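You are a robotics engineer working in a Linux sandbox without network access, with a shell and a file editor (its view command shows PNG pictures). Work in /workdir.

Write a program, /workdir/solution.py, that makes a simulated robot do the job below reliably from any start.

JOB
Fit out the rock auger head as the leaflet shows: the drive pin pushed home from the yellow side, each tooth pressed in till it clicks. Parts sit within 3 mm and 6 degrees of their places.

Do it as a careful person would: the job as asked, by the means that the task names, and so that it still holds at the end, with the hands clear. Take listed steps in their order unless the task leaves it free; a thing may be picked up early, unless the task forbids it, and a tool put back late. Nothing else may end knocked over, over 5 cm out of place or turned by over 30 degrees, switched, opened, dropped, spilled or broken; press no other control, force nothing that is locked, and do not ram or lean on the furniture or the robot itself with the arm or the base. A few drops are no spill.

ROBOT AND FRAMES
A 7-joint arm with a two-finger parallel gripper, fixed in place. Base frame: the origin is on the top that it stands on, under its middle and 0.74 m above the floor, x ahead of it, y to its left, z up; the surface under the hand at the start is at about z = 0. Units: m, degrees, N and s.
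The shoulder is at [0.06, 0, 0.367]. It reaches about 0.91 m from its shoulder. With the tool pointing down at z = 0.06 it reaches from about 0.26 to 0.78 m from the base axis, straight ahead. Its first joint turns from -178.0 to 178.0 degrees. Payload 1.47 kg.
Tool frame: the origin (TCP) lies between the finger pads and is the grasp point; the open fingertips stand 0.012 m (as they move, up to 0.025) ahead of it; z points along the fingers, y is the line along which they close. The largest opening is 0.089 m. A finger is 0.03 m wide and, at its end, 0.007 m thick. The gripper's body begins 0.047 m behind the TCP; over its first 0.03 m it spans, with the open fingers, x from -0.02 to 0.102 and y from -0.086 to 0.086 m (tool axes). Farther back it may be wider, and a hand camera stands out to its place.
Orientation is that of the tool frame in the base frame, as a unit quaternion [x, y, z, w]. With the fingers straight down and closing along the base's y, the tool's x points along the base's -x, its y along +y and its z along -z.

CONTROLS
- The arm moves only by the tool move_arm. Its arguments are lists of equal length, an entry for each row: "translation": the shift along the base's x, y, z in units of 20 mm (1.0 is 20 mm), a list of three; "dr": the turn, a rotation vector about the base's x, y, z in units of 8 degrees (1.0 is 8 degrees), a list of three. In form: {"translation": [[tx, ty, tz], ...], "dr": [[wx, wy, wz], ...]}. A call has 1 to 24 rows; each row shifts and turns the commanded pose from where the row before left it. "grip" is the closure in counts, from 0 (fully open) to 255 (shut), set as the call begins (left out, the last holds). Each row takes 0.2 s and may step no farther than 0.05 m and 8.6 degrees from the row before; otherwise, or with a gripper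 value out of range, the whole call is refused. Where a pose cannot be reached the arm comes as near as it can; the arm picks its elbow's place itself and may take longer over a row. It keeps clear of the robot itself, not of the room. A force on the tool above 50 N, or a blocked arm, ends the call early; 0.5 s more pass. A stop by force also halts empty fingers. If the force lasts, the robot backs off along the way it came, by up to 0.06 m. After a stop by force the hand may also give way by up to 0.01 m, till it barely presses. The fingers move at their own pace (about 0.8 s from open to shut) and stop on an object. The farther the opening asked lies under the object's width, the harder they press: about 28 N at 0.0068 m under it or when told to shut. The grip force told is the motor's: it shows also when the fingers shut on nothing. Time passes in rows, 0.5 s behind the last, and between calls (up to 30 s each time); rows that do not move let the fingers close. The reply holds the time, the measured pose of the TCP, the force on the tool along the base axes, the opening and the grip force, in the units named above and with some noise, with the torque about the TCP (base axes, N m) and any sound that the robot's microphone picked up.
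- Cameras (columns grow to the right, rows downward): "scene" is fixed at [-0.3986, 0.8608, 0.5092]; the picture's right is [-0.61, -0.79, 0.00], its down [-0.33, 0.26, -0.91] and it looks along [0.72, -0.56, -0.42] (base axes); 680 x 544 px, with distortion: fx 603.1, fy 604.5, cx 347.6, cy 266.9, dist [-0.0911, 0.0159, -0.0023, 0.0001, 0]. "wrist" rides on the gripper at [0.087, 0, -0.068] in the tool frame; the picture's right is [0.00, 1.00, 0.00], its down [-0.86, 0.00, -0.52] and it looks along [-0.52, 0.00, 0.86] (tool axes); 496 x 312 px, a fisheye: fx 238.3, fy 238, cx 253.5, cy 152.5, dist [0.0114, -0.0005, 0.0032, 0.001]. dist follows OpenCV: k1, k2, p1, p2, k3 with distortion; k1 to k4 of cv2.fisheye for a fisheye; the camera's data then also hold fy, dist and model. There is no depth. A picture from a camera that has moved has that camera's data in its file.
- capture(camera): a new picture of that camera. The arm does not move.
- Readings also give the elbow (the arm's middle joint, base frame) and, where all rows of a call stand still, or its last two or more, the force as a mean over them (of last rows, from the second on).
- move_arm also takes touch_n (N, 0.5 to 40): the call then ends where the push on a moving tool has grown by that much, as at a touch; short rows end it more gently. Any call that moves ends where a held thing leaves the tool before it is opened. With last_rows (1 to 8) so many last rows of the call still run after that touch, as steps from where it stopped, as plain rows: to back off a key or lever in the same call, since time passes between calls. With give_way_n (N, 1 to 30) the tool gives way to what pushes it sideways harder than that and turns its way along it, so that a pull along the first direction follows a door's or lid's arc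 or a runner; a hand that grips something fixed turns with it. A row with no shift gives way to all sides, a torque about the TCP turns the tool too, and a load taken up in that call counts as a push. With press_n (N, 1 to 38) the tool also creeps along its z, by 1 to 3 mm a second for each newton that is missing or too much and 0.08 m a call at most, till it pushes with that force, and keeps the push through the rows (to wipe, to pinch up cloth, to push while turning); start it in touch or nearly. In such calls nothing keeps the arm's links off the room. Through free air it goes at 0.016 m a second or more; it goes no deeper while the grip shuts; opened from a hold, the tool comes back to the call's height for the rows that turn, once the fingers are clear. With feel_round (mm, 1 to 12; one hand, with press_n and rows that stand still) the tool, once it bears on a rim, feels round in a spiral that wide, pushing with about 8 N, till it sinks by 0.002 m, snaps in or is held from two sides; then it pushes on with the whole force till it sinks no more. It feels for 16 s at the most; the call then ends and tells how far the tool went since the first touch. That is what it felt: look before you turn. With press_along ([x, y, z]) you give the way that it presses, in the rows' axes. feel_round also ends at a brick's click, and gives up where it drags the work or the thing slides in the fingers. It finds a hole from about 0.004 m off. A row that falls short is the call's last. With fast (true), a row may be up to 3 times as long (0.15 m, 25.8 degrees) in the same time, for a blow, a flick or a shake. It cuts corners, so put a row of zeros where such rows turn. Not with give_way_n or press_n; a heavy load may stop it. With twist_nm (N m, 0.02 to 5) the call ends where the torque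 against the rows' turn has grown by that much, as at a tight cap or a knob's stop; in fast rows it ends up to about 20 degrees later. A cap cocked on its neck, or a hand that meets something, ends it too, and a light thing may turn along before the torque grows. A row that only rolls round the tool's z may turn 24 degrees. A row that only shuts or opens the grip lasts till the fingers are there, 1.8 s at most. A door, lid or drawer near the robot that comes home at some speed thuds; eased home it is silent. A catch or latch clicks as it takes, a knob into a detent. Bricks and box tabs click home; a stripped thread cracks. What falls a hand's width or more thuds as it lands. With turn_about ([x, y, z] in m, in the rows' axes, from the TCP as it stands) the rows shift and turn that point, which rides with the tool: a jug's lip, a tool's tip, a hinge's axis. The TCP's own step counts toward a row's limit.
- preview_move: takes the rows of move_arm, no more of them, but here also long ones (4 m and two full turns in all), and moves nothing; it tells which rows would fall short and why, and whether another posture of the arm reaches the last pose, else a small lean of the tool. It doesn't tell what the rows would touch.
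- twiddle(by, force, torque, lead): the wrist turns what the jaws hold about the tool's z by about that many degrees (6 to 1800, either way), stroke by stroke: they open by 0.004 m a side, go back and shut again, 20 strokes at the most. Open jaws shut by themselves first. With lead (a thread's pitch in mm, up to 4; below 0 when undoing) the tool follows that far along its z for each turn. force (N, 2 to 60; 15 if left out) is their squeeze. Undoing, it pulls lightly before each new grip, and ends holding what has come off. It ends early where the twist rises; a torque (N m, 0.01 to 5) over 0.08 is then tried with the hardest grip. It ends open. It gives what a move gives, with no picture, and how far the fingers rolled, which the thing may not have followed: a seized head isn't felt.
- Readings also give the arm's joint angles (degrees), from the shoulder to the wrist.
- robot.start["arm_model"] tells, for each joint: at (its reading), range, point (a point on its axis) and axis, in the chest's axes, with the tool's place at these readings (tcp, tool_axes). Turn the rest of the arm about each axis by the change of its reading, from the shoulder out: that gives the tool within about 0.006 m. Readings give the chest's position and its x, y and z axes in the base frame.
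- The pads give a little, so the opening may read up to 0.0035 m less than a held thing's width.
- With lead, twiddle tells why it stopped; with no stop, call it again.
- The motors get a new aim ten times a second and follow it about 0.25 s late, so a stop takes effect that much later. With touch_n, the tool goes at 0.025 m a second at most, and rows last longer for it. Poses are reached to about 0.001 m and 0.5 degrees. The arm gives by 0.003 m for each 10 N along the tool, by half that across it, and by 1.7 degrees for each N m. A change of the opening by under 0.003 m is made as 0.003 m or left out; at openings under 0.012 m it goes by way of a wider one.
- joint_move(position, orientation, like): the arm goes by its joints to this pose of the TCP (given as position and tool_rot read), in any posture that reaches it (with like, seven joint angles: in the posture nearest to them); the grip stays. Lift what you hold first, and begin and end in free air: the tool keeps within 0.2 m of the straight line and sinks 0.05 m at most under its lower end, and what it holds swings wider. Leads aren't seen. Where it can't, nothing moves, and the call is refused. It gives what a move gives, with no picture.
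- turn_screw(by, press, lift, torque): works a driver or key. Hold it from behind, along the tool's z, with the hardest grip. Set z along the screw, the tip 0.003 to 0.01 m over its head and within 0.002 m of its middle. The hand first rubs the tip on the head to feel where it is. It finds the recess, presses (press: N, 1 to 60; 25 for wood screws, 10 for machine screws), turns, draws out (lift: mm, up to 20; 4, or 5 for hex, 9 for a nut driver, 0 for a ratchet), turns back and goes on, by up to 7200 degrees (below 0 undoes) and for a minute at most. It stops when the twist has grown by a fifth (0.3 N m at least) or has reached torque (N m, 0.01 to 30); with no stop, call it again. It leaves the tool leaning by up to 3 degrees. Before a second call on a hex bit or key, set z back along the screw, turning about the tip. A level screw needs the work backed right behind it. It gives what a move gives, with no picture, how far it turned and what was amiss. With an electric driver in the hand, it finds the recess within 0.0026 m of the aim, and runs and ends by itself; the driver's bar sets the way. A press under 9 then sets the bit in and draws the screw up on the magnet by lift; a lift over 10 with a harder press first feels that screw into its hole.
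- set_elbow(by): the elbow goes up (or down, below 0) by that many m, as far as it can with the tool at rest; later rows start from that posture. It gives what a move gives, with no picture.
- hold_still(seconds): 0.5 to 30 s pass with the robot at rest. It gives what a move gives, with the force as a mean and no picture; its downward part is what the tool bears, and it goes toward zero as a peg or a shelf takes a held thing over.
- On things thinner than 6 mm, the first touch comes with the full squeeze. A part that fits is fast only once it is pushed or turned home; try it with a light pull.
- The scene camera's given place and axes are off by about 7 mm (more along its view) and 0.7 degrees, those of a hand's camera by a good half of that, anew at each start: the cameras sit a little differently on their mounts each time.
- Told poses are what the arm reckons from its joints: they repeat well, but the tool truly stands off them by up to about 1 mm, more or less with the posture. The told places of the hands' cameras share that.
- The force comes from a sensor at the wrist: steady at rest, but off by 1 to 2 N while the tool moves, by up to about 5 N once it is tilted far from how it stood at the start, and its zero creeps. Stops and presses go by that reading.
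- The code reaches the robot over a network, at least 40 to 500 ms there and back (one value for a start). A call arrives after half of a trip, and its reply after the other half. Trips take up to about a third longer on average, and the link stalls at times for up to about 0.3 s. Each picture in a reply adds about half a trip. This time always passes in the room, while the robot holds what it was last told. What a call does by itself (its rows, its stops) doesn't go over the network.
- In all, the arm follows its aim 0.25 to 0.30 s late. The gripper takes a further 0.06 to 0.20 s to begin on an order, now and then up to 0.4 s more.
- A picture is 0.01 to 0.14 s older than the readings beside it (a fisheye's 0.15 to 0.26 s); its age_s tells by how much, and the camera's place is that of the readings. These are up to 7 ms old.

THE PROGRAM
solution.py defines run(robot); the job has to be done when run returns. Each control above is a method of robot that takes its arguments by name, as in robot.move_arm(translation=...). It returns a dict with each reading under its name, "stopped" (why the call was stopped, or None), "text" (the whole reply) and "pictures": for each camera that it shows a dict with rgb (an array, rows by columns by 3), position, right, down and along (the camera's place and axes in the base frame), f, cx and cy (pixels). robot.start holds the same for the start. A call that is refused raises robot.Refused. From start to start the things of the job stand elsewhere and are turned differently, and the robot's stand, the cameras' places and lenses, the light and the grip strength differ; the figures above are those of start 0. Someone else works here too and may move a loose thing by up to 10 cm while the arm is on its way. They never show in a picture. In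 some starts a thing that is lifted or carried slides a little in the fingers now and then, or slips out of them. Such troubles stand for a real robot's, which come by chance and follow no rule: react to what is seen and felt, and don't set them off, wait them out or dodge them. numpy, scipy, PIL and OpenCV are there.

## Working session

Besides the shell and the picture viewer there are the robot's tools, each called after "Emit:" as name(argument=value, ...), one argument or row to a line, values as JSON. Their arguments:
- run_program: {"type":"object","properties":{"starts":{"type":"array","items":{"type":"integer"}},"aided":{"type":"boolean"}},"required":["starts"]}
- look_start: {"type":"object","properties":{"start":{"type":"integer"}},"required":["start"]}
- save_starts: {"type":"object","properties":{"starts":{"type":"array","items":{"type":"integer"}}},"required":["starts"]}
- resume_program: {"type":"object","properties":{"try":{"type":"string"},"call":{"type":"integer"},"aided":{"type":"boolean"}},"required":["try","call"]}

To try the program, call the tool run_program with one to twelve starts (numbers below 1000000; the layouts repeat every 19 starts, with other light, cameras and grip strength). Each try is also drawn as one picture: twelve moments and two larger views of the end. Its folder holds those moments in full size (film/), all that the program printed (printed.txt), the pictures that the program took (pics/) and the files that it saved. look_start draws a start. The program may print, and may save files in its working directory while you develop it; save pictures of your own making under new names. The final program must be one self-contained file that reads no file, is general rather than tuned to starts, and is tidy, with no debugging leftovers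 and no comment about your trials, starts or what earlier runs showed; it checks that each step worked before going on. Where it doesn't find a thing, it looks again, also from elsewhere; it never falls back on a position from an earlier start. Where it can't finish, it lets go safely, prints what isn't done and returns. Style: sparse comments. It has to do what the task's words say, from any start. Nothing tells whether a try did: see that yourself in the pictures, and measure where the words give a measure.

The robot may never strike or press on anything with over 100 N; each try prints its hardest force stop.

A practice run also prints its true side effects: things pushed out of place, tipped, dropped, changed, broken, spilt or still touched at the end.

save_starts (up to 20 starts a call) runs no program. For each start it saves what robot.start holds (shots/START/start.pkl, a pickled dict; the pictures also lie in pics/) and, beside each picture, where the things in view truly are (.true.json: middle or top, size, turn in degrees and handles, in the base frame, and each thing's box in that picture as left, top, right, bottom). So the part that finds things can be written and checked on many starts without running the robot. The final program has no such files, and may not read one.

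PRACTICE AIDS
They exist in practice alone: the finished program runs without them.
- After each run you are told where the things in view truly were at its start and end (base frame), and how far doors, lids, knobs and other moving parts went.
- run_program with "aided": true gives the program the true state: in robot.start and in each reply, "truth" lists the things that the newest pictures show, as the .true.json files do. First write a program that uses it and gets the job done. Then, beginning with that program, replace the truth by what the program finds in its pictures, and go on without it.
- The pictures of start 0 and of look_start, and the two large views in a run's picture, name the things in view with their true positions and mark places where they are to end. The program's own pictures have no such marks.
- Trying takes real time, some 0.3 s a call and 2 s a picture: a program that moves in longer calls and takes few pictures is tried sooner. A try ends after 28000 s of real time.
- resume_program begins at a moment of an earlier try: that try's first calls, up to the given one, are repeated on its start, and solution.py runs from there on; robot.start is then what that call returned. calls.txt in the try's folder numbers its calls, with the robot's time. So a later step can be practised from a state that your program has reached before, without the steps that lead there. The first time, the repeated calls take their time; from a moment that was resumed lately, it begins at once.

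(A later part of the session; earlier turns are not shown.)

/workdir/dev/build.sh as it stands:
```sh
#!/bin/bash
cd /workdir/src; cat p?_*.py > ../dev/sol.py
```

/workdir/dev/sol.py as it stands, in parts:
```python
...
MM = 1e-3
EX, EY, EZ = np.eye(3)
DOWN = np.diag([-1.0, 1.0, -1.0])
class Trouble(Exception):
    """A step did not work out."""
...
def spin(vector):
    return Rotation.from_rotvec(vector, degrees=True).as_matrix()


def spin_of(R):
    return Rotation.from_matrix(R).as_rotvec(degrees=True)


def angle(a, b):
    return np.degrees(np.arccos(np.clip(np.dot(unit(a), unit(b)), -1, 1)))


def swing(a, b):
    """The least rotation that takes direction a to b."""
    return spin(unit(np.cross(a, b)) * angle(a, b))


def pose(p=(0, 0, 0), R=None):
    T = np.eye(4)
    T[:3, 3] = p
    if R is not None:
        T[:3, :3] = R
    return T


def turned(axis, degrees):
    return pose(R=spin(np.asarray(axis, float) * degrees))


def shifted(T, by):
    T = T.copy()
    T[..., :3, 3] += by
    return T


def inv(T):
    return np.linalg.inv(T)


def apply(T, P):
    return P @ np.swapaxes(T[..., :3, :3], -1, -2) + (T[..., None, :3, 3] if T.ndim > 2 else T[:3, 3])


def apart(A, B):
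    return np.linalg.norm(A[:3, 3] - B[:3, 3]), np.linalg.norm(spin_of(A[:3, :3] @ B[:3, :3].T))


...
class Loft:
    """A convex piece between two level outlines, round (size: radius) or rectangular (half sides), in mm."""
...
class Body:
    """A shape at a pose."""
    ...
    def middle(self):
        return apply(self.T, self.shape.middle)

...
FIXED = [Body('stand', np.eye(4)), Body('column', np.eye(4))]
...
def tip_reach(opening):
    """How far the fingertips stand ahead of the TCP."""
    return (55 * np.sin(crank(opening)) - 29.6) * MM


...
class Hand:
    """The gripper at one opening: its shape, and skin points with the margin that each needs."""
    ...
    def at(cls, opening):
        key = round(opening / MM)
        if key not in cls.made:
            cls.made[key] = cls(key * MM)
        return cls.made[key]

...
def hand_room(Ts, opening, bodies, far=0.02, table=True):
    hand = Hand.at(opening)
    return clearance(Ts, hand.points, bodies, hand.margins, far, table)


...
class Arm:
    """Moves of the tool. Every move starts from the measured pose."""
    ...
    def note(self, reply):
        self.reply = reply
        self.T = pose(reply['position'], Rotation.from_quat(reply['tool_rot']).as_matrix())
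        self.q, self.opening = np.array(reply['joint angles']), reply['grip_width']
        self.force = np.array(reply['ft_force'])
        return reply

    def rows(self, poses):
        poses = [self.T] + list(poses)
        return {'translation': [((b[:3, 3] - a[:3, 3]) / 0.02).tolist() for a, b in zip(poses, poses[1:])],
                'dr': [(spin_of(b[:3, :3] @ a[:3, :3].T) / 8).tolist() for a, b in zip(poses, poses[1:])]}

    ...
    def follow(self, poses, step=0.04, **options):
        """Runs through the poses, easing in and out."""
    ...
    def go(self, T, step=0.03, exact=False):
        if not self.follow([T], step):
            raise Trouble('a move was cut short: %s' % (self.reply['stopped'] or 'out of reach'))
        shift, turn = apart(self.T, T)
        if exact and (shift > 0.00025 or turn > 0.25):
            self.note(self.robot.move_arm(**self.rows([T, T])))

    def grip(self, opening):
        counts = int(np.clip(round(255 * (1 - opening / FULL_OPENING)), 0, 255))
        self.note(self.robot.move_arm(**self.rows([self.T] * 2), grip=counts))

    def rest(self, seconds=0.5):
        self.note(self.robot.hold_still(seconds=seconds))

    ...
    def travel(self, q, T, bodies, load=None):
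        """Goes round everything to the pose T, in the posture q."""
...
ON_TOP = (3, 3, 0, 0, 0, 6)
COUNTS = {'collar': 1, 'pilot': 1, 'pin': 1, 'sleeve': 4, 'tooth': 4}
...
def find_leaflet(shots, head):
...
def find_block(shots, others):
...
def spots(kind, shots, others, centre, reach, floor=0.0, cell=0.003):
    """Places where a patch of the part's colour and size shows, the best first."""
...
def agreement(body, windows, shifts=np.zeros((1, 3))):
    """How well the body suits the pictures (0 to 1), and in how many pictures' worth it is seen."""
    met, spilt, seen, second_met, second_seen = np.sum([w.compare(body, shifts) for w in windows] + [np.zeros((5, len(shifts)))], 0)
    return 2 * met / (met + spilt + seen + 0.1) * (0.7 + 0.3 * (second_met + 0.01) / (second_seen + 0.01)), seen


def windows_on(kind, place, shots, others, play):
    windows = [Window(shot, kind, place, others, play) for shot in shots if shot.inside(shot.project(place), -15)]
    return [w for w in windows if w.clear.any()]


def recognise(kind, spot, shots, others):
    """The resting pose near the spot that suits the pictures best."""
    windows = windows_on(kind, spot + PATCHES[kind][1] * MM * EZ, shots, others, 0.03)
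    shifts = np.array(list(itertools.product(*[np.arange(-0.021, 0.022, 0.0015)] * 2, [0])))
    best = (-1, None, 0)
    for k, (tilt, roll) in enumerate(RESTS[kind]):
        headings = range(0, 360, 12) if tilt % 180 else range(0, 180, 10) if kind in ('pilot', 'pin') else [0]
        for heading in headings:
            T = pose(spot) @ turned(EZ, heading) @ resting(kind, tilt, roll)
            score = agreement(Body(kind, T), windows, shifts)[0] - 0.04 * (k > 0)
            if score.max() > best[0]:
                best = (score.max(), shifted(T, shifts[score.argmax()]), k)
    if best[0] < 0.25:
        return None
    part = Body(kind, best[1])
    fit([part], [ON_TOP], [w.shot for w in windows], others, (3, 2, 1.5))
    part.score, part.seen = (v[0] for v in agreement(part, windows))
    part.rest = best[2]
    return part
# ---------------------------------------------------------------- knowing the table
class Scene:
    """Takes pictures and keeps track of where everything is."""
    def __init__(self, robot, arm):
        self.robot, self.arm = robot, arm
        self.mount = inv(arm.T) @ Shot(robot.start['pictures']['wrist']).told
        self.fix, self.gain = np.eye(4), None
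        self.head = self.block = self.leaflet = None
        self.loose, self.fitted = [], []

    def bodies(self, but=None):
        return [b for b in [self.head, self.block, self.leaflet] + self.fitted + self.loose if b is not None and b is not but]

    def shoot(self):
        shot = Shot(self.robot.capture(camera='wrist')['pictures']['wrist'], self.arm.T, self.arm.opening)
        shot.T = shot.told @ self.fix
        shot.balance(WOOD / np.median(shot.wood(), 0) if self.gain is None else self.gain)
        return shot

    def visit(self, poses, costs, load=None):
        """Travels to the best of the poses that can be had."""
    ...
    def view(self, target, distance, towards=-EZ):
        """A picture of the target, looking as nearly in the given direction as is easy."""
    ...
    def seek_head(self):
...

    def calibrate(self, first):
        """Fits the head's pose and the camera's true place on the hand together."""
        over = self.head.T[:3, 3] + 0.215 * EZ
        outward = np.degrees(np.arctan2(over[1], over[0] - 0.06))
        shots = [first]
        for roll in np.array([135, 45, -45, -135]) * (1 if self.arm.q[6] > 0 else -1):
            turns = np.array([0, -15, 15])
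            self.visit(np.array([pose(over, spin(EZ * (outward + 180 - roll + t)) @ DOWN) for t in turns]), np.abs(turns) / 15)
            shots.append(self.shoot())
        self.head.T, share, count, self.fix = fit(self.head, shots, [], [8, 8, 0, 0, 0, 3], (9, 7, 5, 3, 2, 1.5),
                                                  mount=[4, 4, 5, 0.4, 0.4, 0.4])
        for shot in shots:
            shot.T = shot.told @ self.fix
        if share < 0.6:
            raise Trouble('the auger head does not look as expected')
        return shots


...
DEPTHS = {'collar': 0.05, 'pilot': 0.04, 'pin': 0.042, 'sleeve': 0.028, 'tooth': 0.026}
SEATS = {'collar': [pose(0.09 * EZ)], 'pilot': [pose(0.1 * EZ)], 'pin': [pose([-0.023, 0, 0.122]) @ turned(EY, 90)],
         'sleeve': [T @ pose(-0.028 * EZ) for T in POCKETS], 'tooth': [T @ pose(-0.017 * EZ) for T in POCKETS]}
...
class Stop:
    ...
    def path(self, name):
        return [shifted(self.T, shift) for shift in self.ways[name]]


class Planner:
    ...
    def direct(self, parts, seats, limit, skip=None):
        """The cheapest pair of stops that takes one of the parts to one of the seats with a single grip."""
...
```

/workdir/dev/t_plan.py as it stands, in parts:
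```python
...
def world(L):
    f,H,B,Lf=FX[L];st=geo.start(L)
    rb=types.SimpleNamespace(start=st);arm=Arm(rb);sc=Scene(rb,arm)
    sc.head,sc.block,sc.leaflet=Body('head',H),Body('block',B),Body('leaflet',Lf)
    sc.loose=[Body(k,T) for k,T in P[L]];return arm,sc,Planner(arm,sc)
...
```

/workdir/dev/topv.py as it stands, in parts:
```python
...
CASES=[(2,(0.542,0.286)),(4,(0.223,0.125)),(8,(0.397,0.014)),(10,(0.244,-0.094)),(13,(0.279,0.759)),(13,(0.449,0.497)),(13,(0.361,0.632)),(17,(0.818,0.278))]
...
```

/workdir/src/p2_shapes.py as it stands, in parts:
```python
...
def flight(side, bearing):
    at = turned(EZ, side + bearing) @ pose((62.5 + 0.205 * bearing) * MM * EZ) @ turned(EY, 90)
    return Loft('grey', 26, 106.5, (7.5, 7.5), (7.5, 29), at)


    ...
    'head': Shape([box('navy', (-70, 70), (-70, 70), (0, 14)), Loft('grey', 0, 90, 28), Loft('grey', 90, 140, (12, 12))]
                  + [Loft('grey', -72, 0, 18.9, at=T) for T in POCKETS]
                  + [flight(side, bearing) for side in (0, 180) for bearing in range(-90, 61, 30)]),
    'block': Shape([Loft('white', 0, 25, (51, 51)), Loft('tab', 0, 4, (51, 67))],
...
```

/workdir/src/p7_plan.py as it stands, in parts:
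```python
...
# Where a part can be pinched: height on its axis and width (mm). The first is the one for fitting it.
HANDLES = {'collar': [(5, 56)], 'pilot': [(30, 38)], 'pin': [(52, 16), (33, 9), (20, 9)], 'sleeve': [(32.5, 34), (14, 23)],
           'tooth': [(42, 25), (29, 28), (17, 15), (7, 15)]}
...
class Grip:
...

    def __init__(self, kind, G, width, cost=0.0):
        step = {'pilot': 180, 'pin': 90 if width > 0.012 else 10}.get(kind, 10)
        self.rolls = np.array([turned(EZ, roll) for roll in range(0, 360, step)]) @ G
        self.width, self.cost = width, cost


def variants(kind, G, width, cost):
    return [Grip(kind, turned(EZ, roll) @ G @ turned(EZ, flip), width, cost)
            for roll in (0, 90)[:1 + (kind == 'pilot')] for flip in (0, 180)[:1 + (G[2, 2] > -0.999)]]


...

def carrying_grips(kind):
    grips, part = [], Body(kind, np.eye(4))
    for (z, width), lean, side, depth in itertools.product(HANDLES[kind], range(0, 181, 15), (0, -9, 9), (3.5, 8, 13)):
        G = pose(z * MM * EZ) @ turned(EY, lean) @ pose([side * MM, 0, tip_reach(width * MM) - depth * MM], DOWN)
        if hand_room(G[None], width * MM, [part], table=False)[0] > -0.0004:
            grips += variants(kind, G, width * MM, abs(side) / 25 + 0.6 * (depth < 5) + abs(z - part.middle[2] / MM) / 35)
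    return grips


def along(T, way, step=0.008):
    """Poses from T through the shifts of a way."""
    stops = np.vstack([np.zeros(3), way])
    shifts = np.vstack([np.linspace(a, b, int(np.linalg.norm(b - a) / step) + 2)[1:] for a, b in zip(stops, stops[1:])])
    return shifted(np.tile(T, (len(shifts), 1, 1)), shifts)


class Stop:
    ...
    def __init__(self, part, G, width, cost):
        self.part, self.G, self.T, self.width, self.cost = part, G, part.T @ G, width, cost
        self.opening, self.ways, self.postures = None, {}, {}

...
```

View /workdir/tmp/a.png

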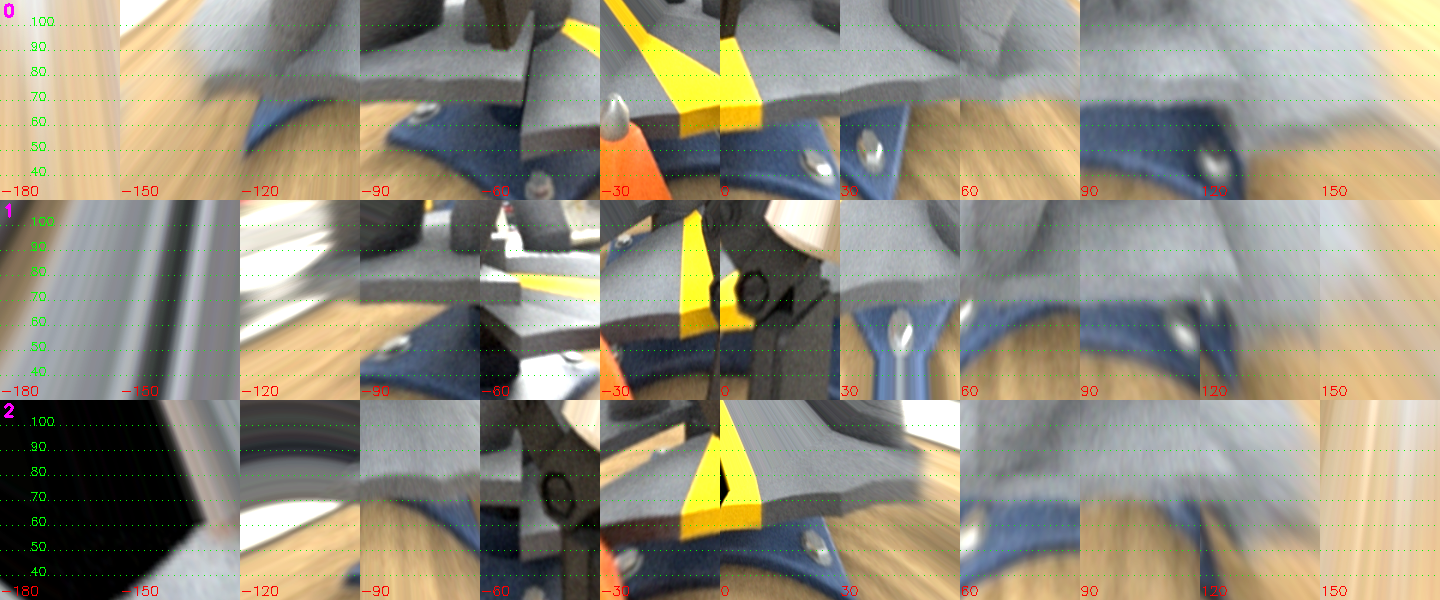

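```bash
cd /workdir/src; python - <<'E'
p='p2_shapes.py';s=open(p).read()
s=s.replace('''    at = turned(EZ, side + bearing) @ pose((62.5 + 0.205 * bearing) * MM * EZ) @ turned(EY, 90)
    return Loft('grey', 26, 106.5, (7.5, 7.5), (7.5, 29), at)''','''    at = turned(EZ, side + bearing) @ pose(min(62 + 0.205 * bearing, 73) * MM * EZ) @ turned(EY, 90)
    half = 7.5 if bearing < 50 else 5.5
    return Loft('grey', 26, 106.5, (half, 7.5), (half, 29), at)''')
s=s.replace("range(-90, 61, 30)","range(-35, 130, 30)").replace("Loft('grey', -72, 0, 18.9","Loft('grey', -48, 0, 18.9")
open(p,'w').write(s)
p='p7_plan.py';s=open(p).read()
s=s.replace('''    def __init__(self, kind, G, width, cost=0.0):
        step = {'pilot': 180, 'pin': 90 if width > 0.012 else 10}.get(kind, 10)
''','''    def __init__(self, kind, G, width, cost=0.0):
        step = {'pilot': 180, 'pin': 90}.get(kind, 10)
''')
a=s.index("def carrying_grips");b=s.index("def along")
s=s[:a]+'''def carrying_grips(kind):
    grips, part = [], Body(kind, np.eye(4))
    depths = {'pilot': (4, 13), 'pin': (-2, 3.5, 6)}.get(kind, (3.5, 8, 13))
    for (z, width), lean, side, depth in itertools.product(HANDLES[kind], range(0, 181, 15), (0, -9, 9), depths):
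        G = pose(z * MM * EZ) @ turned(EY, lean) @ pose([side * MM, 0, tip_reach(width * MM) - depth * MM], DOWN)
        if (depth > 0 or width == 16) and hand_room(G[None], width * MM, [part], table=False)[0] > -0.0004:
            cost = abs(side) / 25 + 0.6 * (depth < 5) + abs(z - part.middle[2] / MM) / 35
            for twist in (0, -12, 12)[:3 if kind == 'pilot' else 1]:
                grips += variants(kind, turned(EZ, twist) @ G, width * MM, cost + abs(twist) / 10)
    return grips


'''+s[b:]
s=s.replace("'pilot': [(30, 38)]","'pilot': [(32, 38)]")
open(p,'w').write(s)
E
cd ../dev; ./build.sh; export OMP_NUM_THREADS=1 OPENBLAS_NUM_THREADS=1; (python t_plan2.py 0 1 2 3 4 5 6 7 8 9 > /tmp/a.txt &  python t_plan2.py 10 11 12 13 14 15 16 17 18 > /tmp/b.txt; wait); cat /tmp/a.txt /tmp/b.txt
```

```text
0 12s MOVE too (0.20,0.19) 90s w28 c0.7 -> (0.16,0.52) c0.0 | MOVE too (0.38,0.24) 120s w25 c1.6 -> (0.16,0.52) c0.2
1 11s MOVE too (0.21,-0.12) 105s w28 c0.6 -> (0.56,-0.22) c0.0 | MOVE too (0.55,-0.37) 90t w28 c1.3 -> (0.60,-0.24) c0.0
2 11s **NONE pin [array([0.54, 0.29])] | MOVE too (0.58,0.47) 90s w28 c0.2 -> (0.18,0.42) c0.0
3 9s pin 90s w16 c1.8
4 11s MOVE too (0.22,0.13) 90s w15 c1.9 -> (0.16,0.54) c0.0
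5 10s MOVE too (0.56,0.30) 90s w28 c0.2 -> (0.26,0.42) c0.0 | MOVE too (0.30,0.11) 90s w28 c0.5 -> (0.26,0.42) c0.0
6 16s MOVE pin (0.25,0.04) 75t w16 c1.3 -> (0.58,0.30) c0.0 | MOVE too (0.63,0.12) 90t w28 c0.2 -> (0.46,0.30) c0.0 | MOVE too (0.23,-0.27) 105s w28 c0.3 -> (0.46,0.30) c0.0 | MOVE too (0.37,-0.08) 75s w28 c1.2 -> (0.46,0.30) c0.1
7 9s too 60t w25 c1.3 | MOVE too (0.26,-0.35) 90s w28 c1.4 -> (0.54,-0.12) c0.0
8 14s MOVE too (0.29,0.08) 90t w28 c0.6 -> (0.58,0.34) c0.0 | MOVE too (0.36,0.05) 90t w28 c1.0 -> (0.58,0.34) c0.0 | MOVE too (0.40,0.01) 75s w15 c1.5 -> (0.58,0.34) c0.1
9 12s MOVE too (0.22,0.36) 105t w28 c0.4 -> (0.18,0.50) c0.0 | MOVE too (0.22,0.02) 105s w28 c0.7 -> (0.18,0.50) c0.0 | MOVE too (0.40,0.21) 90t w25 c1.5 -> (0.18,0.50) c0.0
10 19s pil 15s w38 c1.7 | MOVE too (0.56,-0.18) 90s w28 c0.3 -> (0.36,-0.38) c0.0 | MOVE too (0.47,-0.30) 120s w25 c0.7 -> (0.38,-0.38) c0.2 | MOVE too (0.73,-0.41) 90t w28 c0.9 -> (0.38,-0.38) c0.0
11 9s MOVE too (0.65,-0.37) 90s w28 c0.2 -> (0.40,-0.36) c0.0
12 12s MOVE too (0.37,0.03) 135s w15 c3.4 -> (0.54,0.10) c0.4
13 13s MOVE pil (0.28,0.76) 45t w38 c2.9 -> (0.42,0.32) c0.6 | MOVE pin (0.45,0.50) 90t w9 c0.9 -> (0.42,0.32) c0.0 | sle 30s w34 c1.3 | MOVE too (0.33,0.42) 90s w28 c1.0 -> (0.40,0.36) c0.0 | MOVE too (0.36,0.63) 120s w28 c1.6 -> (0.40,0.36) c0.2
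14 11s MOVE too (0.36,0.31) 90t w25 c1.3 -> (0.08,0.50) c0.0
15 9s MOVE too (0.35,0.31) 90s w28 c0.3 -> (0.40,0.36) c0.0
16 16s too 45s w25 c1.4 | MOVE too (0.30,0.09) 90s w28 c0.5 -> (0.32,0.36) c0.0
17 14s MOVE too (0.52,0.15) 90t w28 c0.3 -> (0.16,0.40) c0.0 | MOVE too (0.59,0.38) 75t w28 c0.4 -> (0.16,0.40) c0.1 | MOVE too (0.82,0.28) 75t w28 c2.3 -> (0.16,0.40) c0.1
18 9s MOVE too (0.12,0.51) 90t w28 c0.3 -> (0.06,0.50) c0.0
```

```bash
cd /workdir/dev; cat > t_why.py <<'E'
from topv import *
L,c=CASES[0]
arm,sc,pl=world(L);p=min(sc.loose,key=lambda b:np.linalg.norm(b.middle[:2]-c));B=sc.bodies(p);res=[]
for z,w,lean,side,dep,flip in itertools.product((52,56,30,20,10),(16,),range(30,151,15),(0,-6,6,-10,10),(-4,-2,1,3.5),(0,180)):
    w=16 if z>42 else 9
    if w==9 and dep<2: continue
    G=turned(EZ,180)@pose(z*MM*EZ)@turned(EY,lean)@pose([side*MM,0,tip_reach(w*MM)-dep*MM],DOWN)@turned(EZ,flip)
    T=p.T@G;tb=apply(T,Hand.at(w*MM).corners)[:,2].min()
    if tb>0.001: res.append((round(hand_room(T[None],w*MM+.008,B,table=False)[0]*1e3,1),z,lean,side,dep,flip,round(tb*1e3,1)))
res.sort(reverse=True)
seen=set()
for r in res:
    if r[2] not in seen: print(r);seen.add(r[2])
for roll,flip in itertools.product((150,165,180,195,210),(0,180)):
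    G=turned(EZ,roll)@pose(31*MM*EZ)@turned(EY,90)@pose([0,0,tip_reach(.062)-.001],DOWN)@turned(EZ,90+flip)
    T=p.T@G;print(roll,flip,hand_room(T[None],.074,B,table=False)*1e3,apply(T,Hand.at(.062).corners)[:,2].min()*1e3)
E
python t_why.py
```

```text
(np.float64(-0.8), 52, 135, -6, -2, 0, np.float64(2.9))
(np.float64(-1.5), 30, 120, -10, 3.5, 0, np.float64(1.1))
(np.float64(-2.3), 56, 30, 6, -4, 180, np.float64(3.4))
(np.float64(-3.7), 56, 75, 10, -4, 180, np.float64(11.6))
(np.float64(-3.8), 56, 90, -10, -2, 180, np.float64(10.3))
(np.float64(-4.2), 56, 60, 10, -4, 180, np.float64(10.0))
(np.float64(-5.3), 20, 105, -10, 3.5, 180, np.float64(1.2))
(np.float64(-5.5), 56, 45, 10, -4, 180, np.float64(8.4))
(np.float64(-14.6), 52, 150, -6, -4, 0, np.float64(2.0))
150 0 [-1.96] -4.096421507586094
150 180 [-1.96] -4.096421507586094
165 0 [-13.21] -0.5871768244865606
165 180 [-1.96] -0.5871768244865606
180 0 [-19.79] 3.2516606285298635
180 180 [-3.74] 3.2516606285298635
195 0 [-20.17] -0.587176824486564
195 180 [-17.96] -0.587176824486564
210 0 [-18.67] -4.096421507586104
210 180 [-17.41] -4.096421507586104
```

```bash
cd /workdir/src; sed -i "s/for twist in (0, -12, 12)\[:3 if kind == 'pilot' else 1\]:/for twist in (0, -12, 12) if kind in ('pilot', 'pin') else (0,):/" p7_plan.py; cd ../dev; ./build.sh; python t_plan2.py 2 3 6
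```

```text
2 12s MOVE pin (0.54,0.29) 75s w16 c2.5 -> (0.52,0.22) c0.1 | MOVE too (0.58,0.47) 90s w28 c0.2 -> (0.18,0.42) c0.0
3 9s pin 90s w16 c1.8
6 15s MOVE pin (0.25,0.04) 75t w16 c1.3 -> (0.58,0.30) c0.0 | MOVE too (0.63,0.12) 90t w28 c0.2 -> (0.46,0.30) c0.0 | MOVE too (0.23,-0.27) 105s w28 c0.3 -> (0.46,0.30) c0.0 | MOVE too (0.37,-0.08) 75s w28 c1.2 -> (0.46,0.30) c0.1
```

```bash
cd /workdir/src; python - <<'E'
p='p6_scene.py';s=open(p).read()
s=s.replace('''        self.loose, self.fitted = [], []
''','''        self.loose, self.fitted, self.ground = [], [], None
''')
s=s.replace('''    def bodies(self, but=None):
        return [b for b in [self.head, self.block, self.leaflet] + self.fitted + self.loose if b is not None and b is not but]
''','''    def fixtures(self):
        return [b for b in (self.head, self.block, self.leaflet) if b is not None] + self.fitted

    def bodies(self, but=None):
        return [b for b in self.fixtures() + self.loose if b is not but]

    def missing(self, kind):
        return COUNTS[kind] - sum(b.kind == kind for b in self.fitted + self.loose)
''')
a=s.index("    def calibrate")
s=s[:a]+'''    def ring(self):
        """Four close pictures of the head, with the hand turned a quarter each time."""
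        over = self.head.T[:3, 3] + 0.215 * EZ
        outward = np.degrees(np.arctan2(over[1], over[0] - 0.06))
        shots, turns = [], np.array([0, -15, 15])
        for roll in np.array([135, 45, -45, -135]) * (1 if self.arm.q[6] > 0 else -1):
            self.visit(np.array([pose(over, spin(EZ * (outward + 180 - roll + t)) @ DOWN) for t in turns]), np.abs(turns) / 15)
            shots.append(self.shoot())
        return shots

    def survey(self):
        """Finds everything, and with it the camera's true place on the hand."""
        shots = [self.seek_head()]
        head, centre = self.head, self.head.T[:3, 3].copy()
        shots += [self.view(apply(head.T, np.array([0.04, y, 0])), 0.45) for y in (-0.24, 0.24)]
        self.leaflet = self.insist(lambda: find_leaflet(shots, head), 0.4, shots, [(-0.18, 0.15), (-0.18, -0.15)], 'the leaflet')
        shots += self.ring()
        self.fix = fit([head], [(8, 8, 0, 0, 0, 3)], shots, [], (9, 7, 5, 3, 2, 1.5), mount=(4, 4, 5, 0.4, 0.4, 0.4))
        if head.share < 0.6:
            raise Trouble('the auger head does not look as expected')
        self.block = self.insist(lambda: find_block(shots, self.fixtures()), 0.55, shots, [(0, 0.25), (0.25, 0), (0, -0.25)], 'the block')
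        self.update(shots, centre, 0.55)
        bodies = [head, self.block] + self.loose
        self.fix = self.fix @ fit(bodies, [(3, 3, 0, 0, 0, 1)] * 2 + [ON_TOP] * len(self.loose), shots,
                                  [self.leaflet] + FIXED, (3, 2, 1.5), mount=(3, 3, 3, 0.4, 0.4, 0.4))
        hull = cv2.convexHull(np.array([b.middle[:2] for b in bodies], np.float32))
        span = np.arange(-0.9, 0.9, 0.02)
        self.ground = np.array([(x, y, 0) for x in span for y in span if cv2.pointPolygonTest(hull, (x, y), False) > 0])

    def insist(self, finder, enough, shots, places, name):
        for place in places + [None]:
            score, body = finder()
            if score > enough:
                return body
            if place:
                shots.append(self.view(apply(self.head.T, np.r_[place, 0]), 0.45))
        raise Trouble(name + ' was not found')

    def update(self, shots, centre, reach):
        """Brings the loose parts round the centre up to date."""
        doubtful = []
        for part in list(self.loose):
            others = self.bodies(part) + FIXED
            windows = windows_on(part.kind, part.middle, shots, others, 0.008)
            if np.linalg.norm(part.middle - centre) > reach or agreement(part, windows)[1][0] < 0.45:
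                doubtful.append(part)
                continue
            fit([part], [ON_TOP], [w.shot for w in windows], others, (4, 2.5, 1.5))
            if not convincing(part, windows):
                self.loose.remove(part)
        for kind in COUNTS:
            if not self.missing(kind) and all(part.kind != kind for part in doubtful):
                continue
            found = [recognise(kind, spot, shots, self.bodies() + FIXED) for spot in spots(kind, shots, self.fixtures(), centre, reach)
                     if all(np.linalg.norm((p.middle - spot)[:2]) > 0.018 for p in self.loose if p.kind == kind)]
            for part in sorted(filter(None, found), key=lambda p: -p.score * p.share):
                kin = sorted((p for p in self.loose if p.kind == kind), key=lambda p: np.linalg.norm(p.middle - part.middle))
                if kin and np.linalg.norm(kin[0].middle - part.middle) < 0.02:
                    continue
                stale = [p for p in kin if p in doubtful and np.linalg.norm(p.middle - part.middle) < 0.13]
                if stale and not self.missing(kind):
                    self.loose.remove(stale[0])
                if self.missing(kind):
                    self.loose.append(part)
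'''
open(p,'w').write(s)
p='p5_finding.py';s=open(p).read()
s=s.replace('''    part.score, part.seen = (v[0] for v in agreement(part, windows))
    part.rest = best[2]
    return part''','''    return part if convincing(part, windows) else None''')
s=s.replace('''def recognise(''','''def convincing(part, windows):
    part.score, part.seen = (v[0] for v in agreement(part, windows))
    return part.seen > 0.4 and part.score > 0.45 and part.score * part.share > 0.34


def recognise(''')
s=s.replace("best = (-1, None, 0)","best = (-1, None)").replace("shifts[score.argmax()]), k)","shifts[score.argmax()]))")
open(p,'w').write(s)
E
cat > p8_job.py <<'E'
# ---------------------------------------------------------------- the job

class Job:
    def __init__(self, robot):
        self.robot, self.arm = robot, Arm(robot)
        self.scene = Scene(robot, self.arm)
        self.planner = Planner(self.arm, self.scene)
        self.held = self.G = None

    def approach(self, stop):
        """Goes over the part and looks; tells whether the plan still stands."""
        arm, scene, part = self.arm, self.scene, stop.part
        arm.grip(stop.opening)
        arm.travel(stop.postures['empty'], stop.path('empty')[-1], scene.bodies())
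        before = {id(p): p.T for p in scene.loose}
        scene.update([scene.shoot()], part.middle, 0.2)
        if part not in scene.loose or apart(part.T, before[id(part)])[0] > 0.004:
            return False
        stop.T = part.T @ stop.G
        return True

    def pick(self, stop):
        arm, scene, part = self.arm, self.scene, stop.part
        way = stop.path('empty')[-2::-1] + [stop.T]
        if not arm.follow(way, step=0.005, touch_n=8):
            raise Trouble('something is in the way of the fingers')
        arm.go(stop.T, exact=True)
        scene.update([scene.shoot()], part.middle, 0.1)
        self.G = inv(part.T) @ arm.T
        arm.grip(0)
        scene.loose.remove(part)
        self.held = part
        arm.follow(stop.path('loaded'), step=0.015)
        self.look_in_hand()

    def look_in_hand(self):
        shot, part = self.scene.shoot(), self.held
        part.T = self.arm.T @ inv(self.G)
        fit([part], [(1, 0.7, 1, 0.5, 2, 0.5)], [shot], self.scene.bodies(), (5, 3, 2, 1.5), self.arm.T[:3, :3])
        self.G = inv(part.T) @ self.arm.T
        return shot

    def load(self):
        return apply(inv(self.G), self.held.shape.points)

    def aim(self, stop):
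        """The tool's pose that has the held part in its seat, as the camera sees both."""
        scene, part = self.scene, self.held
        shot = self.look_in_hand()
        head = Body('head', scene.head.T)
        fit([head], [(1, 1, 1, 0, 0, 0)], [shot], scene.fitted + [part], (3, 2, 1.5))
        seat = head.T @ inv(scene.head.T) @ stop.part.T @ stop.G @ inv(self.G)
        return head, seat
E
cd ../dev; ./build.sh; cat > hook.py <<'E'


# ---- dev hooks
import pickle, time
LOG=[];JOB=[None];_out=open('log.txt','w')
def log(*a):
    print('%6.1f'%(JOB[0].arm.reply['time_s'] if JOB[0] else 0),*a,file=_out,flush=True)
_shoot=Scene.shoot
def _s(self):
    s=_shoot(self);j=JOB[0]
    LOG.append(dict(raw=np.clip(s.raw+.5,0,255).astype(np.uint8),told=s.told,T=s.T,tool=s.tool,opening=s.opening,gain=self.gain,t=self.arm.reply['time_s'],
      bodies=[(b.kind,b.T.copy()) for b in self.bodies()],nfit=len(self.fitted),held=j and j.held and (j.held.kind,j.G.copy())))
    log('shot',len(LOG)-1)
    return s
Scene.shoot=_s
def dump(**k): pickle.dump(dict(shots=LOG,**k),open('log.pkl','wb'))
np.set_printoptions(precision=2,suppress=True,linewidth=200)
_travel=Arm.travel
def _t(self,q,T,b,load=None):
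    try: _travel(self,q,T,b,load)
    except Trouble as e: log('travel fail',e,q,self.reply['text'][-150:]); raise
Arm.travel=_t
_init=Job.__init__
def _i(self,robot):
    JOB[0]=None;_init(self,robot);JOB[0]=self
Job.__init__=_i
_fit=fit
def fit(bodies,spreads,shots,others,widths,axes=np.eye(3),mount=(0,)*6):
    B=[(b.T,b.middle) for b in bodies];r=_fit(bodies,spreads,shots,others,widths,axes,mount)
    if len(shots)==1 and LOG:
        for b,(T,m) in zip(bodies,B):
            LOG[-1].setdefault('fits',[]).append((b.kind,b.T.copy()))
            if VERBOSE: log('   fit',b.kind,(b.middle-m)@axes*1e3,spin_of(b.T[:3,:3]@T[:3,:3].T)@axes,'%.2f %d'%(b.share,b.count))
    return r
VERBOSE=True
E
cat > run_x1.py <<'E'
def rel(job,T):
    """part pose error in seat frame"""
    E=inv(T)@job.arm.T@inv(job.G);return 'pos %s rot %s F %s w %.1f'%(E[:3,3]*1e3,spin_of(E[:3,:3]),job.arm.force@T[:3,:3],job.arm.opening*1e3)
def run(robot):
    job=Job(robot);arm,sc,pl=job.arm,job.scene,job.planner
    try:
        sc.survey();log('found',[p.kind for p in sc.loose])
        for kind,n in (('collar',1),('pilot',1),('pin',1),('sleeve',4),('tooth',2)):
            seats=[Body(kind,sc.head.T@S) for S in SEATS[kind]]
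            while len(seats)>COUNTS[kind]-n:
                pick,put=pl.direct([p for p in sc.loose if p.kind==kind],seats,3)
                log('==',kind,pick.cost,put.cost,angle(-pick.G[:3,2],EZ),pick.G[2,0])
                if not job.approach(pick): log('moved');continue
                job.pick(pick);log('width',arm.opening,arm.reply['gripper_force'],arm.force)
                arm.travel(put.postures['loaded'],put.path('loaded')[-1],sc.bodies(),job.load())
                log('width',arm.opening,arm.force,arm.q)
                head,S=job.aim(put)
                S0=head.T@inv(sc.head.T)@put.part.T
                # keep the roll of the planned tool pose
                cur=put.T@inv(job.G)
                if kind in('pilot','pin'): R=min((S0[:3,:3]@spin(EZ*a) for a in range(0,360,90)),key=lambda R:np.linalg.norm(spin_of(R@cur[:3,:3].T)))
                else: R=swing(cur[:3,2],S0[:3,2])@cur[:3,:3]
                S=pose(S0[:3,3],R);ax=S[:3,2];T=S@job.G;D=DEPTHS[kind]
                arm.go(shifted(T,(D+0.004)*ax),exact=True);arm.rest();log('mouth',rel(job,S))
                ok=arm.follow([shifted(T,-0.003*ax)],step=0.002,touch_n=6);log('in',ok,rel(job,S),arm.reply['stopped'])
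                r=arm.note(robot.move_arm(**arm.rows([arm.T]*8),press_n={'tooth':35,'pin':30}.get(kind,12),press_along=(-ax).tolist()));log('press',rel(job,S),'|',r['text'])
                e=(inv(S)@arm.T@inv(job.G))[2,3]
                if e>0.005:
                    r=arm.note(robot.move_arm(**arm.rows([arm.T]*8),press_n={'tooth':35,'pin':30}.get(kind,12),feel_round=4,press_along=(-ax).tolist()));log('feel',rel(job,S),'|',r['text'])
                job.look_in_hand();log('seen',rel(job,S))
                arm.grip(put.opening);log('open',rel(job,S))
                b=job.held;job.held=None
                arm.follow([shifted(arm.T,w) for w in put.ways['empty']],step=0.015)
                b.T=S.copy();fit([b],[(1,1,3,1,1,1)],[sc.shoot()],sc.bodies(),(5,3,2),S[:3,:3])
                seats.remove(put.part);sc.fitted.append(Body(kind,S))
    finally: dump(head=sc.head.T,fix=sc.fix)
E
cat sol.py hook.py run_x1.py > ../solution.py
```

```text
(no output)
```

Emit:
run_program(
  starts=[15],
)

```text
start 15: the program crashed; ended at 506 s after 222 calls; force stops 0; side effects: ah tooth0 is still touched; picture: runs/009_start15/film.png
truly, at the start (base frame, m): wear sleeve middle [0.552, 0.444, 0.019], turned 42.0 degrees; wear sleeve middle [0.429, 0.4, 0.019], turned 140.0 degrees; wear sleeve middle [0.665, 0.137, 0.019], turned 72.0 degrees; wear sleeve middle [0.529, 0.334, 0.019], turned 128.0 degrees; wear collar middle [0.679, 0.319, 0.005], turned 116.0 degrees; pilot point middle [0.286, 0.104, 0.043], turned 81.0 degrees; drive pin middle [0.355, 0.198, 0.007], turned -155.0 degrees; bullet tooth middle [0.487, -0.097, 0.014], turned -71.0 degrees; bullet tooth middle [0.469, 0.028, 0.014], turned -21.0 degrees; bullet tooth middle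 [0.347, 0.31, 0.014], turned 44.0 degrees; bullet tooth middle [0.455, 0.282, 0.014], turned 26.0 degrees
truly, at the end (base frame, m): wear sleeve middle [0.555, 0.228, 0.111], turned 55.0 degrees; wear sleeve middle [0.462, 0.127, 0.111], turned 66.0 degrees; wear sleeve middle [0.612, 0.213, 0.111], turned -90.0 degrees; wear collar middle [0.538, 0.169, 0.097], turned -179.0 degrees; pilot point middle [0.538, 0.169, 0.145], turned 135.0 degrees; drive pin middle [0.537, 0.236, 0.065], turned 8.0 degrees; bullet tooth middle [0.487, -0.097, 0.013], turned -71.0 degrees; bullet tooth middle [0.469, 0.028, 0.014], turned -21.0 degrees; bullet tooth middle [0.347, 0.31, 0.014], turned 44.0 degrees; bullet tooth middle [0.608, 0.222, 0.138], turned -51.0 degrees; leaflet middle [0.773, 0.031, 0.133], turned -135.0 degrees
Traceback (most recent call last):
  File "solution.py", line 1371, in run
    job.pick(pick);log('width',arm.opening,arm.reply['gripper_force'],arm.force)
    ~~~~~~~~^^^^^^
  File "solution.py", line 1300, in pick
    scene.loose.remove(part)
    ~~~~~~~~~~~~~~~~~~^^^^^^
ValueError: list.remove(x): x not in list
```

```bash
cd /workdir/runs/009_start15; cat log.txt | cut -c1-520 | sed 's/time_s.*//' | head -150
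```

```text
   6.0 shot 0
  10.6 shot 1
  18.2 shot 2
  23.4 shot 3
  29.0 shot 4
  34.4 shot 5
  39.9 shot 6
  39.9 found ['collar', 'pilot', 'pin', 'sleeve', 'sleeve', 'sleeve', 'sleeve', 'tooth', 'tooth', 'tooth', 'tooth']
  39.9 == collar 0.0 1.835079379545713e-16 0.00011459665254114654 0.0
  58.4 shot 7
  58.4    fit collar [0.57 0.05 0.  ] [0.   0.   0.01] 0.74 45
  58.4    fit sleeve [0.76 0.14 0.  ] [0. 0. 0.] 0.94 78
  58.4    fit sleeve [ 0.86 -0.76  0.  ] [0. 0. 0.] 0.88 83
  58.4    fit sleeve [ 0.59 -0.85  0.  ] [ 0.  0. -0.] 0.79 75
  58.4    fit sleeve [-0.73 -3.28  0.  ] [0. 0. 0.] 0.43 29
  58.4    fit sleeve [-1.7   0.44  0.  ] [0. 0. 0.] 0.52 12
  58.4    fit sleeve [-0.25 -1.    0.  ] [0. 0. 0.] 0.38 11
  68.0 shot 8
  68.0    fit collar [ 0.52 -0.39  0.  ] [0. 0. 0.] 0.64 39
  68.0    fit sleeve [-0.17 -0.86  0.  ] [-0.   -0.   -0.48] 0.25 4
  68.0    fit sleeve [-0.89  0.    0.  ] [0. 0. 0.] 0.17 11
  74.7 shot 9
  74.7    fit collar [-0.16 -0.5   0.41] [ 0.04  0.17 -0.  ] 0.64 36
  74.7 width 0.0557 28.1 [-0.1  0.4 -1. ]
  79.6 width 0.0557 [-0.3  0.3 -0.9] [ -4.3  20.6  24.8 118.9 -12.3  42.8 -56.7]
  79.6 shot 10
  79.6    fit collar [-0.38  0.11 -0.26] [-0.03  0.16  0.  ] 0.50 28
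  79.6    fit head [ 0.06 -0.21  0.15] [0. 0. 0.] 0.92 206
  85.1 mouth pos [ 0.31  0.27 53.91] rot [ 0.01 -0.12 -0.15] F [ 0.    0.22 -0.7 ] w 55.7
  93.5 in False pos [ 0.69 -0.43  1.91] rot [-0.06  0.03  0.09] F [-0.25  0.77  0.8 ] w 55.7 stopped in row 9: the force on the tool changed by as much as was asked; the commanded pose now lies on the row's line, as far along as the tool got
  96.1 press pos [ 1.3  -1.03  1.61] rot [-0.06  0.03  0.09] F [-2.67  3.05 12.2 ] w 55.7 | 
position: [0.5386, 0.1713, 0.1165]
tool_rot: [0.737, 0.676, -0.003, 0.003]
ft_force: [-3.9, -1.1, 12.2]
mean force: [-2.86, -0.48, 9.99]
torque: [-0.06, 0.12, 0.05]
grip_width: 0.0557
gripper_force: 27.5
joint angles: [-2.9, 29.0, 23.0, 119.1, -19.8, 35.7, -51.3]
elbow: [0.2451, 0.011, 0.6]
joints allow a turn about the tool's z of: [280.0, -150.0]
chest position: [-0.0002, -0.0, 0.3669]
chest axes: [[1.0, 0.0, 0.0002], [0.0, 1.0, 0.0001], [-0.0002, -0.0001, 1.0]]
  96.1 shot 11
  96.1    fit collar [-0.31 -0.1   0.  ] [-0.03  0.57  0.  ] 0.61 23
  96.1 seen pos [ 1.03 -1.03  1.61] rot [ 0.12 -0.51  0.09] F [-2.67  3.05 12.2 ] w 55.7
  99.2 open pos [ 0.99 -0.94  1.61] rot [ 0.12 -0.51  0.09] F [0.06 0.8  0.5 ] w 65.3
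 101.9 shot 12
 101.9    fit collar [-0.02 -1.01  0.5 ] [0.09 0.   0.  ] 0.49 23
 101.9 == pilot 0.37522146125884576 0.25664373508430566 15.000000000427665 -0.25881904510252074
 109.8 shot 13
 109.8    fit pilot [ 0.76 -0.35  0.  ] [0.   0.   1.05] 0.77 86
 109.8    fit pin [-1.69  2.83  0.  ] [-0.   -0.   -1.47] 0.87 66
 119.1 shot 14
 119.1    fit pilot [0.33 0.42 0.  ] [ 0.    0.   -3.05] 0.65 64
 124.7 shot 15
 124.7    fit pilot [-0.13  0.33 -0.53] [ 0.14  0.96 -0.22] 0.74 54
 124.7 width 0.0381 27.5 [-0.1  0.5 -5. ]
 131.3 width 0.0381 [ 0.1  0.3 -4.5] [ 21.7  27.    0.7 100.7  -6.7  66.4 -18.9]
 131.3 shot 16
 131.3    fit pilot [-0.34  0.64  0.04] [ 0.09  0.21 -0.24] 0.78 60
 131.3    fit head [ 0.01 -0.62  0.12] [0. 0. 0.] 0.92 184
 136.9 mouth pos [-0.58  0.4  44.56] rot [0.22 0.06 0.44] F [ 0.21 -0.07 -4.6 ] w 38.1
 139.2 in False pos [ 0.02 -1.31 38.62] rot [-0.08 -0.07  0.42] F [ 0.64 -2.05 -3.6 ] w 38.1 stopped in row 6: the force on the tool changed by as much as was asked; the commanded pose now lies on the row's line, as far along as the tool got
 141.8 press pos [ 1.12 -2.29 36.76] rot [ 0.2  -0.29  0.28] F [3.54 0.43 7.9 ] w 38.1 | 
position: [0.5441, 0.1778, 0.1814]
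tool_rot: [0.904, 0.402, -0.132, 0.058]
ft_force: [-2.8, 2.2, 7.9]
mean force: [-2.07, 2.48, 5.89]
torque: [-0.05, 0.29, -0.16]
grip_width: 0.0381
gripper_force: 28.0
joint angles: [21.9, 29.9, 1.2, 99.3, -8.1, 66.2, -20.5]
elbow: [0.237, 0.073, 0.595]
joints allow a turn about the tool's z of: [240.0, -180.0]
chest position: [-0.0001, -0.0, 0.3669]
chest axes: [[1.0, 0.0, 0.0001], [0.0, 1.0, 0.0], [-0.0001, 0.0, 1.0]]
 159.0 feel pos [-0.76 -0.32 39.07] rot [-1.32 -0.11  2.4 ] F [ 1.07 -9.97  2.6 ] w 38.1 | 
position: [0.5429, 0.1745, 0.1839]
tool_rot: [0.898, 0.419, -0.118, 0.057]
ft_force: [6.3, 7.8, 2.6]
mean force: [-0.58, 1.9, 3.83]
torque: [0.39, -0.29, -0.12]
grip_width: 0.0381
gripper_force: 28.0
joint angles: [21.0, 28.0, 2.0, 102.1, -8.9, 63.7, -22.3]
elbow: [0.2311, 0.0677, 0.601]
joints allow a turn about the tool's z of: [240.0, -180.0]
the tool went since the first touch: [-0.0013, -0.0031, 0.0025]
chest position: [-0.0001, -0.0, 0.3669]
chest axes: [[1.0, 0.0, 0.0], [0.0, 1.0, 0.0], [0.0, 0.0, 1.0]]
 159.0 shot 17
 159.0    fit pilot [-0.23 -0.02  0.05] [ 0.18  0.65 -0.36] 0.82 64
 159.0 seen pos [-0.51 -0.55 39.1 ] rot [-1.95 -0.43  2.7 ] F [ 1.07 -9.97  2.6 ] w 38.1
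 162.1 open pos [-0.52 -0.61 38.98] rot [-2.11 -0.49  2.64] F [ 0.64 -0.49  0.6 ] w 47.7
 164.7 shot 18
 164.7    fit pilot [ 0.43 -1.06  5.05] [-0.74 -0.16 -0.43] 0.96 108
 164.7 == pin 0.2161119957573138 0.03625199045395568 78.00000000002436 0.9781476007338056
 172.4 shot 19
 172.4    fit pin [ 1.07 -1.91  0.  ] [-0.    0.    0.58] 0.91 68
 172.4    fit tooth [ 0.62 -1.11 -0.  ] [-0.    0.    0.62] 0.80 67
 172.4    fit tooth [-0.48  0.1   0.  ] [-0.    0.   -0.94] 0.90 87
 172.4    fit sleeve [ 5.83 -0.04  0.  ] [0. 0. 0.] 0.87 20
 172.4    fit sleeve [0.85 1.38 0.  ] [0. 0. 0.] 1.00 8
 182.2 shot 20
 182.2    fit pin [ 0.36 -0.44 -0.  ] [-0.   -0.   -0.34] 0.90 61
 188.0 shot 21
 188.0    fit pin [-0.38  0.91 -0.21] [-0.06  1.66 -0.27] 0.85 46
 188.0 width 0.016 27.9 [ 0.1  0.4 -0.3]
 191.8 width 0.016 [-0.2  0.6 -0.1] [ 19.1  18.2  14.5 128.5 -29.3  35.  -77.8]
 191.8 shot 22
 191.8    fit pin [0.06 0.22 0.01] [-0.01 -1.   -0.08] 0.75 42
 191.8    fit head [-0.26 -0.12  0.09] [0. 0. 0.] 0.95 146
 197.5 mouth pos [ 0.47 -0.27 46.04] rot [-0.36 -0.34 -0.22] F [ 0.3  -0.49  0.64] w 16.0
 199.8 in False pos [ 0.8  -0.99 42.13] rot [-0.5  -0.09 -0.18] F [ 0.3  -0.56  1.13] w 16.0 stopped in row 7: the force on the tool changed by as much as was asked; the commanded pose now lies on the row's line, as far along as the tool got
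 202.4 press pos [ 2.52 -1.84 41.36] rot [-1.08 -1.17  0.58] F [-3.4   2.85 29.41] w 16.0 | 
position: [0.4795, 0.2283, 0.1419]
tool_rot: [0.37, 0.924, -0.043, 0.091]
ft_force: [-22.8, 18.8, 3.4]
mean force: [-18.15, 15.07, 2.9]
torque: [0.21, 0.41, -0.28]
grip_width: 0.016
gripper_force: 27.5
joint angles: [17.0, 19.0, 14.7, 127.8, -28.8, 34.8, -81.5]
elbow: [0.1931, 0.0551, 0.6279]
joints allow a turn about the tool's z of: [320.0, -100.0]
chest position: [-0.0001, -0.0, 0.3669]
chest axes: [[1.0, 0.0, 0.0001], [0.0, 1.0, 0.0], [-0.0001, 0.0, 1.0]]
 219.6 feel pos [ 1.54 -1.09 41.31] rot [-0.27 -0.74  0.94] F [ 2.7  -0.28  7.64] w 16.0 | 
position: [0.4796, 0.2286, 0.1424]
tool_rot: [0.376, 0.921, -0.048, 0.093]
ft_force: [-5.2, 5.6, -2.7]
mean force: [-5.94, 6.61, -0.31]
torque: [0.15, 0.27, -0.05]
grip_width: 0.016
gripper_force: 28.1
joint angles: [17.3, 19.2, 14.7, 127.2, -29.3, 35.9, -80.3]
elbow: [0.1939, 0.0561, 0.627]
joints allow a turn about the tool's z of: [320.0, -120.0]
the tool went since the first touch: [0.0002, 0.0003, 0.0005]
chest position: [-0.0001, -0.0, 0.3669]
chest axes: [[1.0, 0.0, 0.0], [0.0, 1.0, 0.0], [0.0, 0.0, 1.0]]
 219.6 shot 23
 219.6    fit pin [-0.34  0.01 -0.45] [ 0.   -0.74 -0.1 ] 0.68 39
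 219.6 seen pos [ 0.62 -1.17 41.07] rot [-0.37  0.    0.95] F [ 2.7  -0.28  7.64] w 16.0
 222.3 open pos [ 0.22 -1.02 41.07] rot [-0.37  0.    0.95] F [-0.2  -0.57  0.42] w 25.3
 224.9 shot 24
 224.9    fit pin [-0.04  0.   -0.2 ] [ 0.   -0.02 -0.  ] 0.16 5
 224.9 == sleeve 0.0 0.12184696791468319 0.00011459665254114654 0.0
 236.4 shot 25
```

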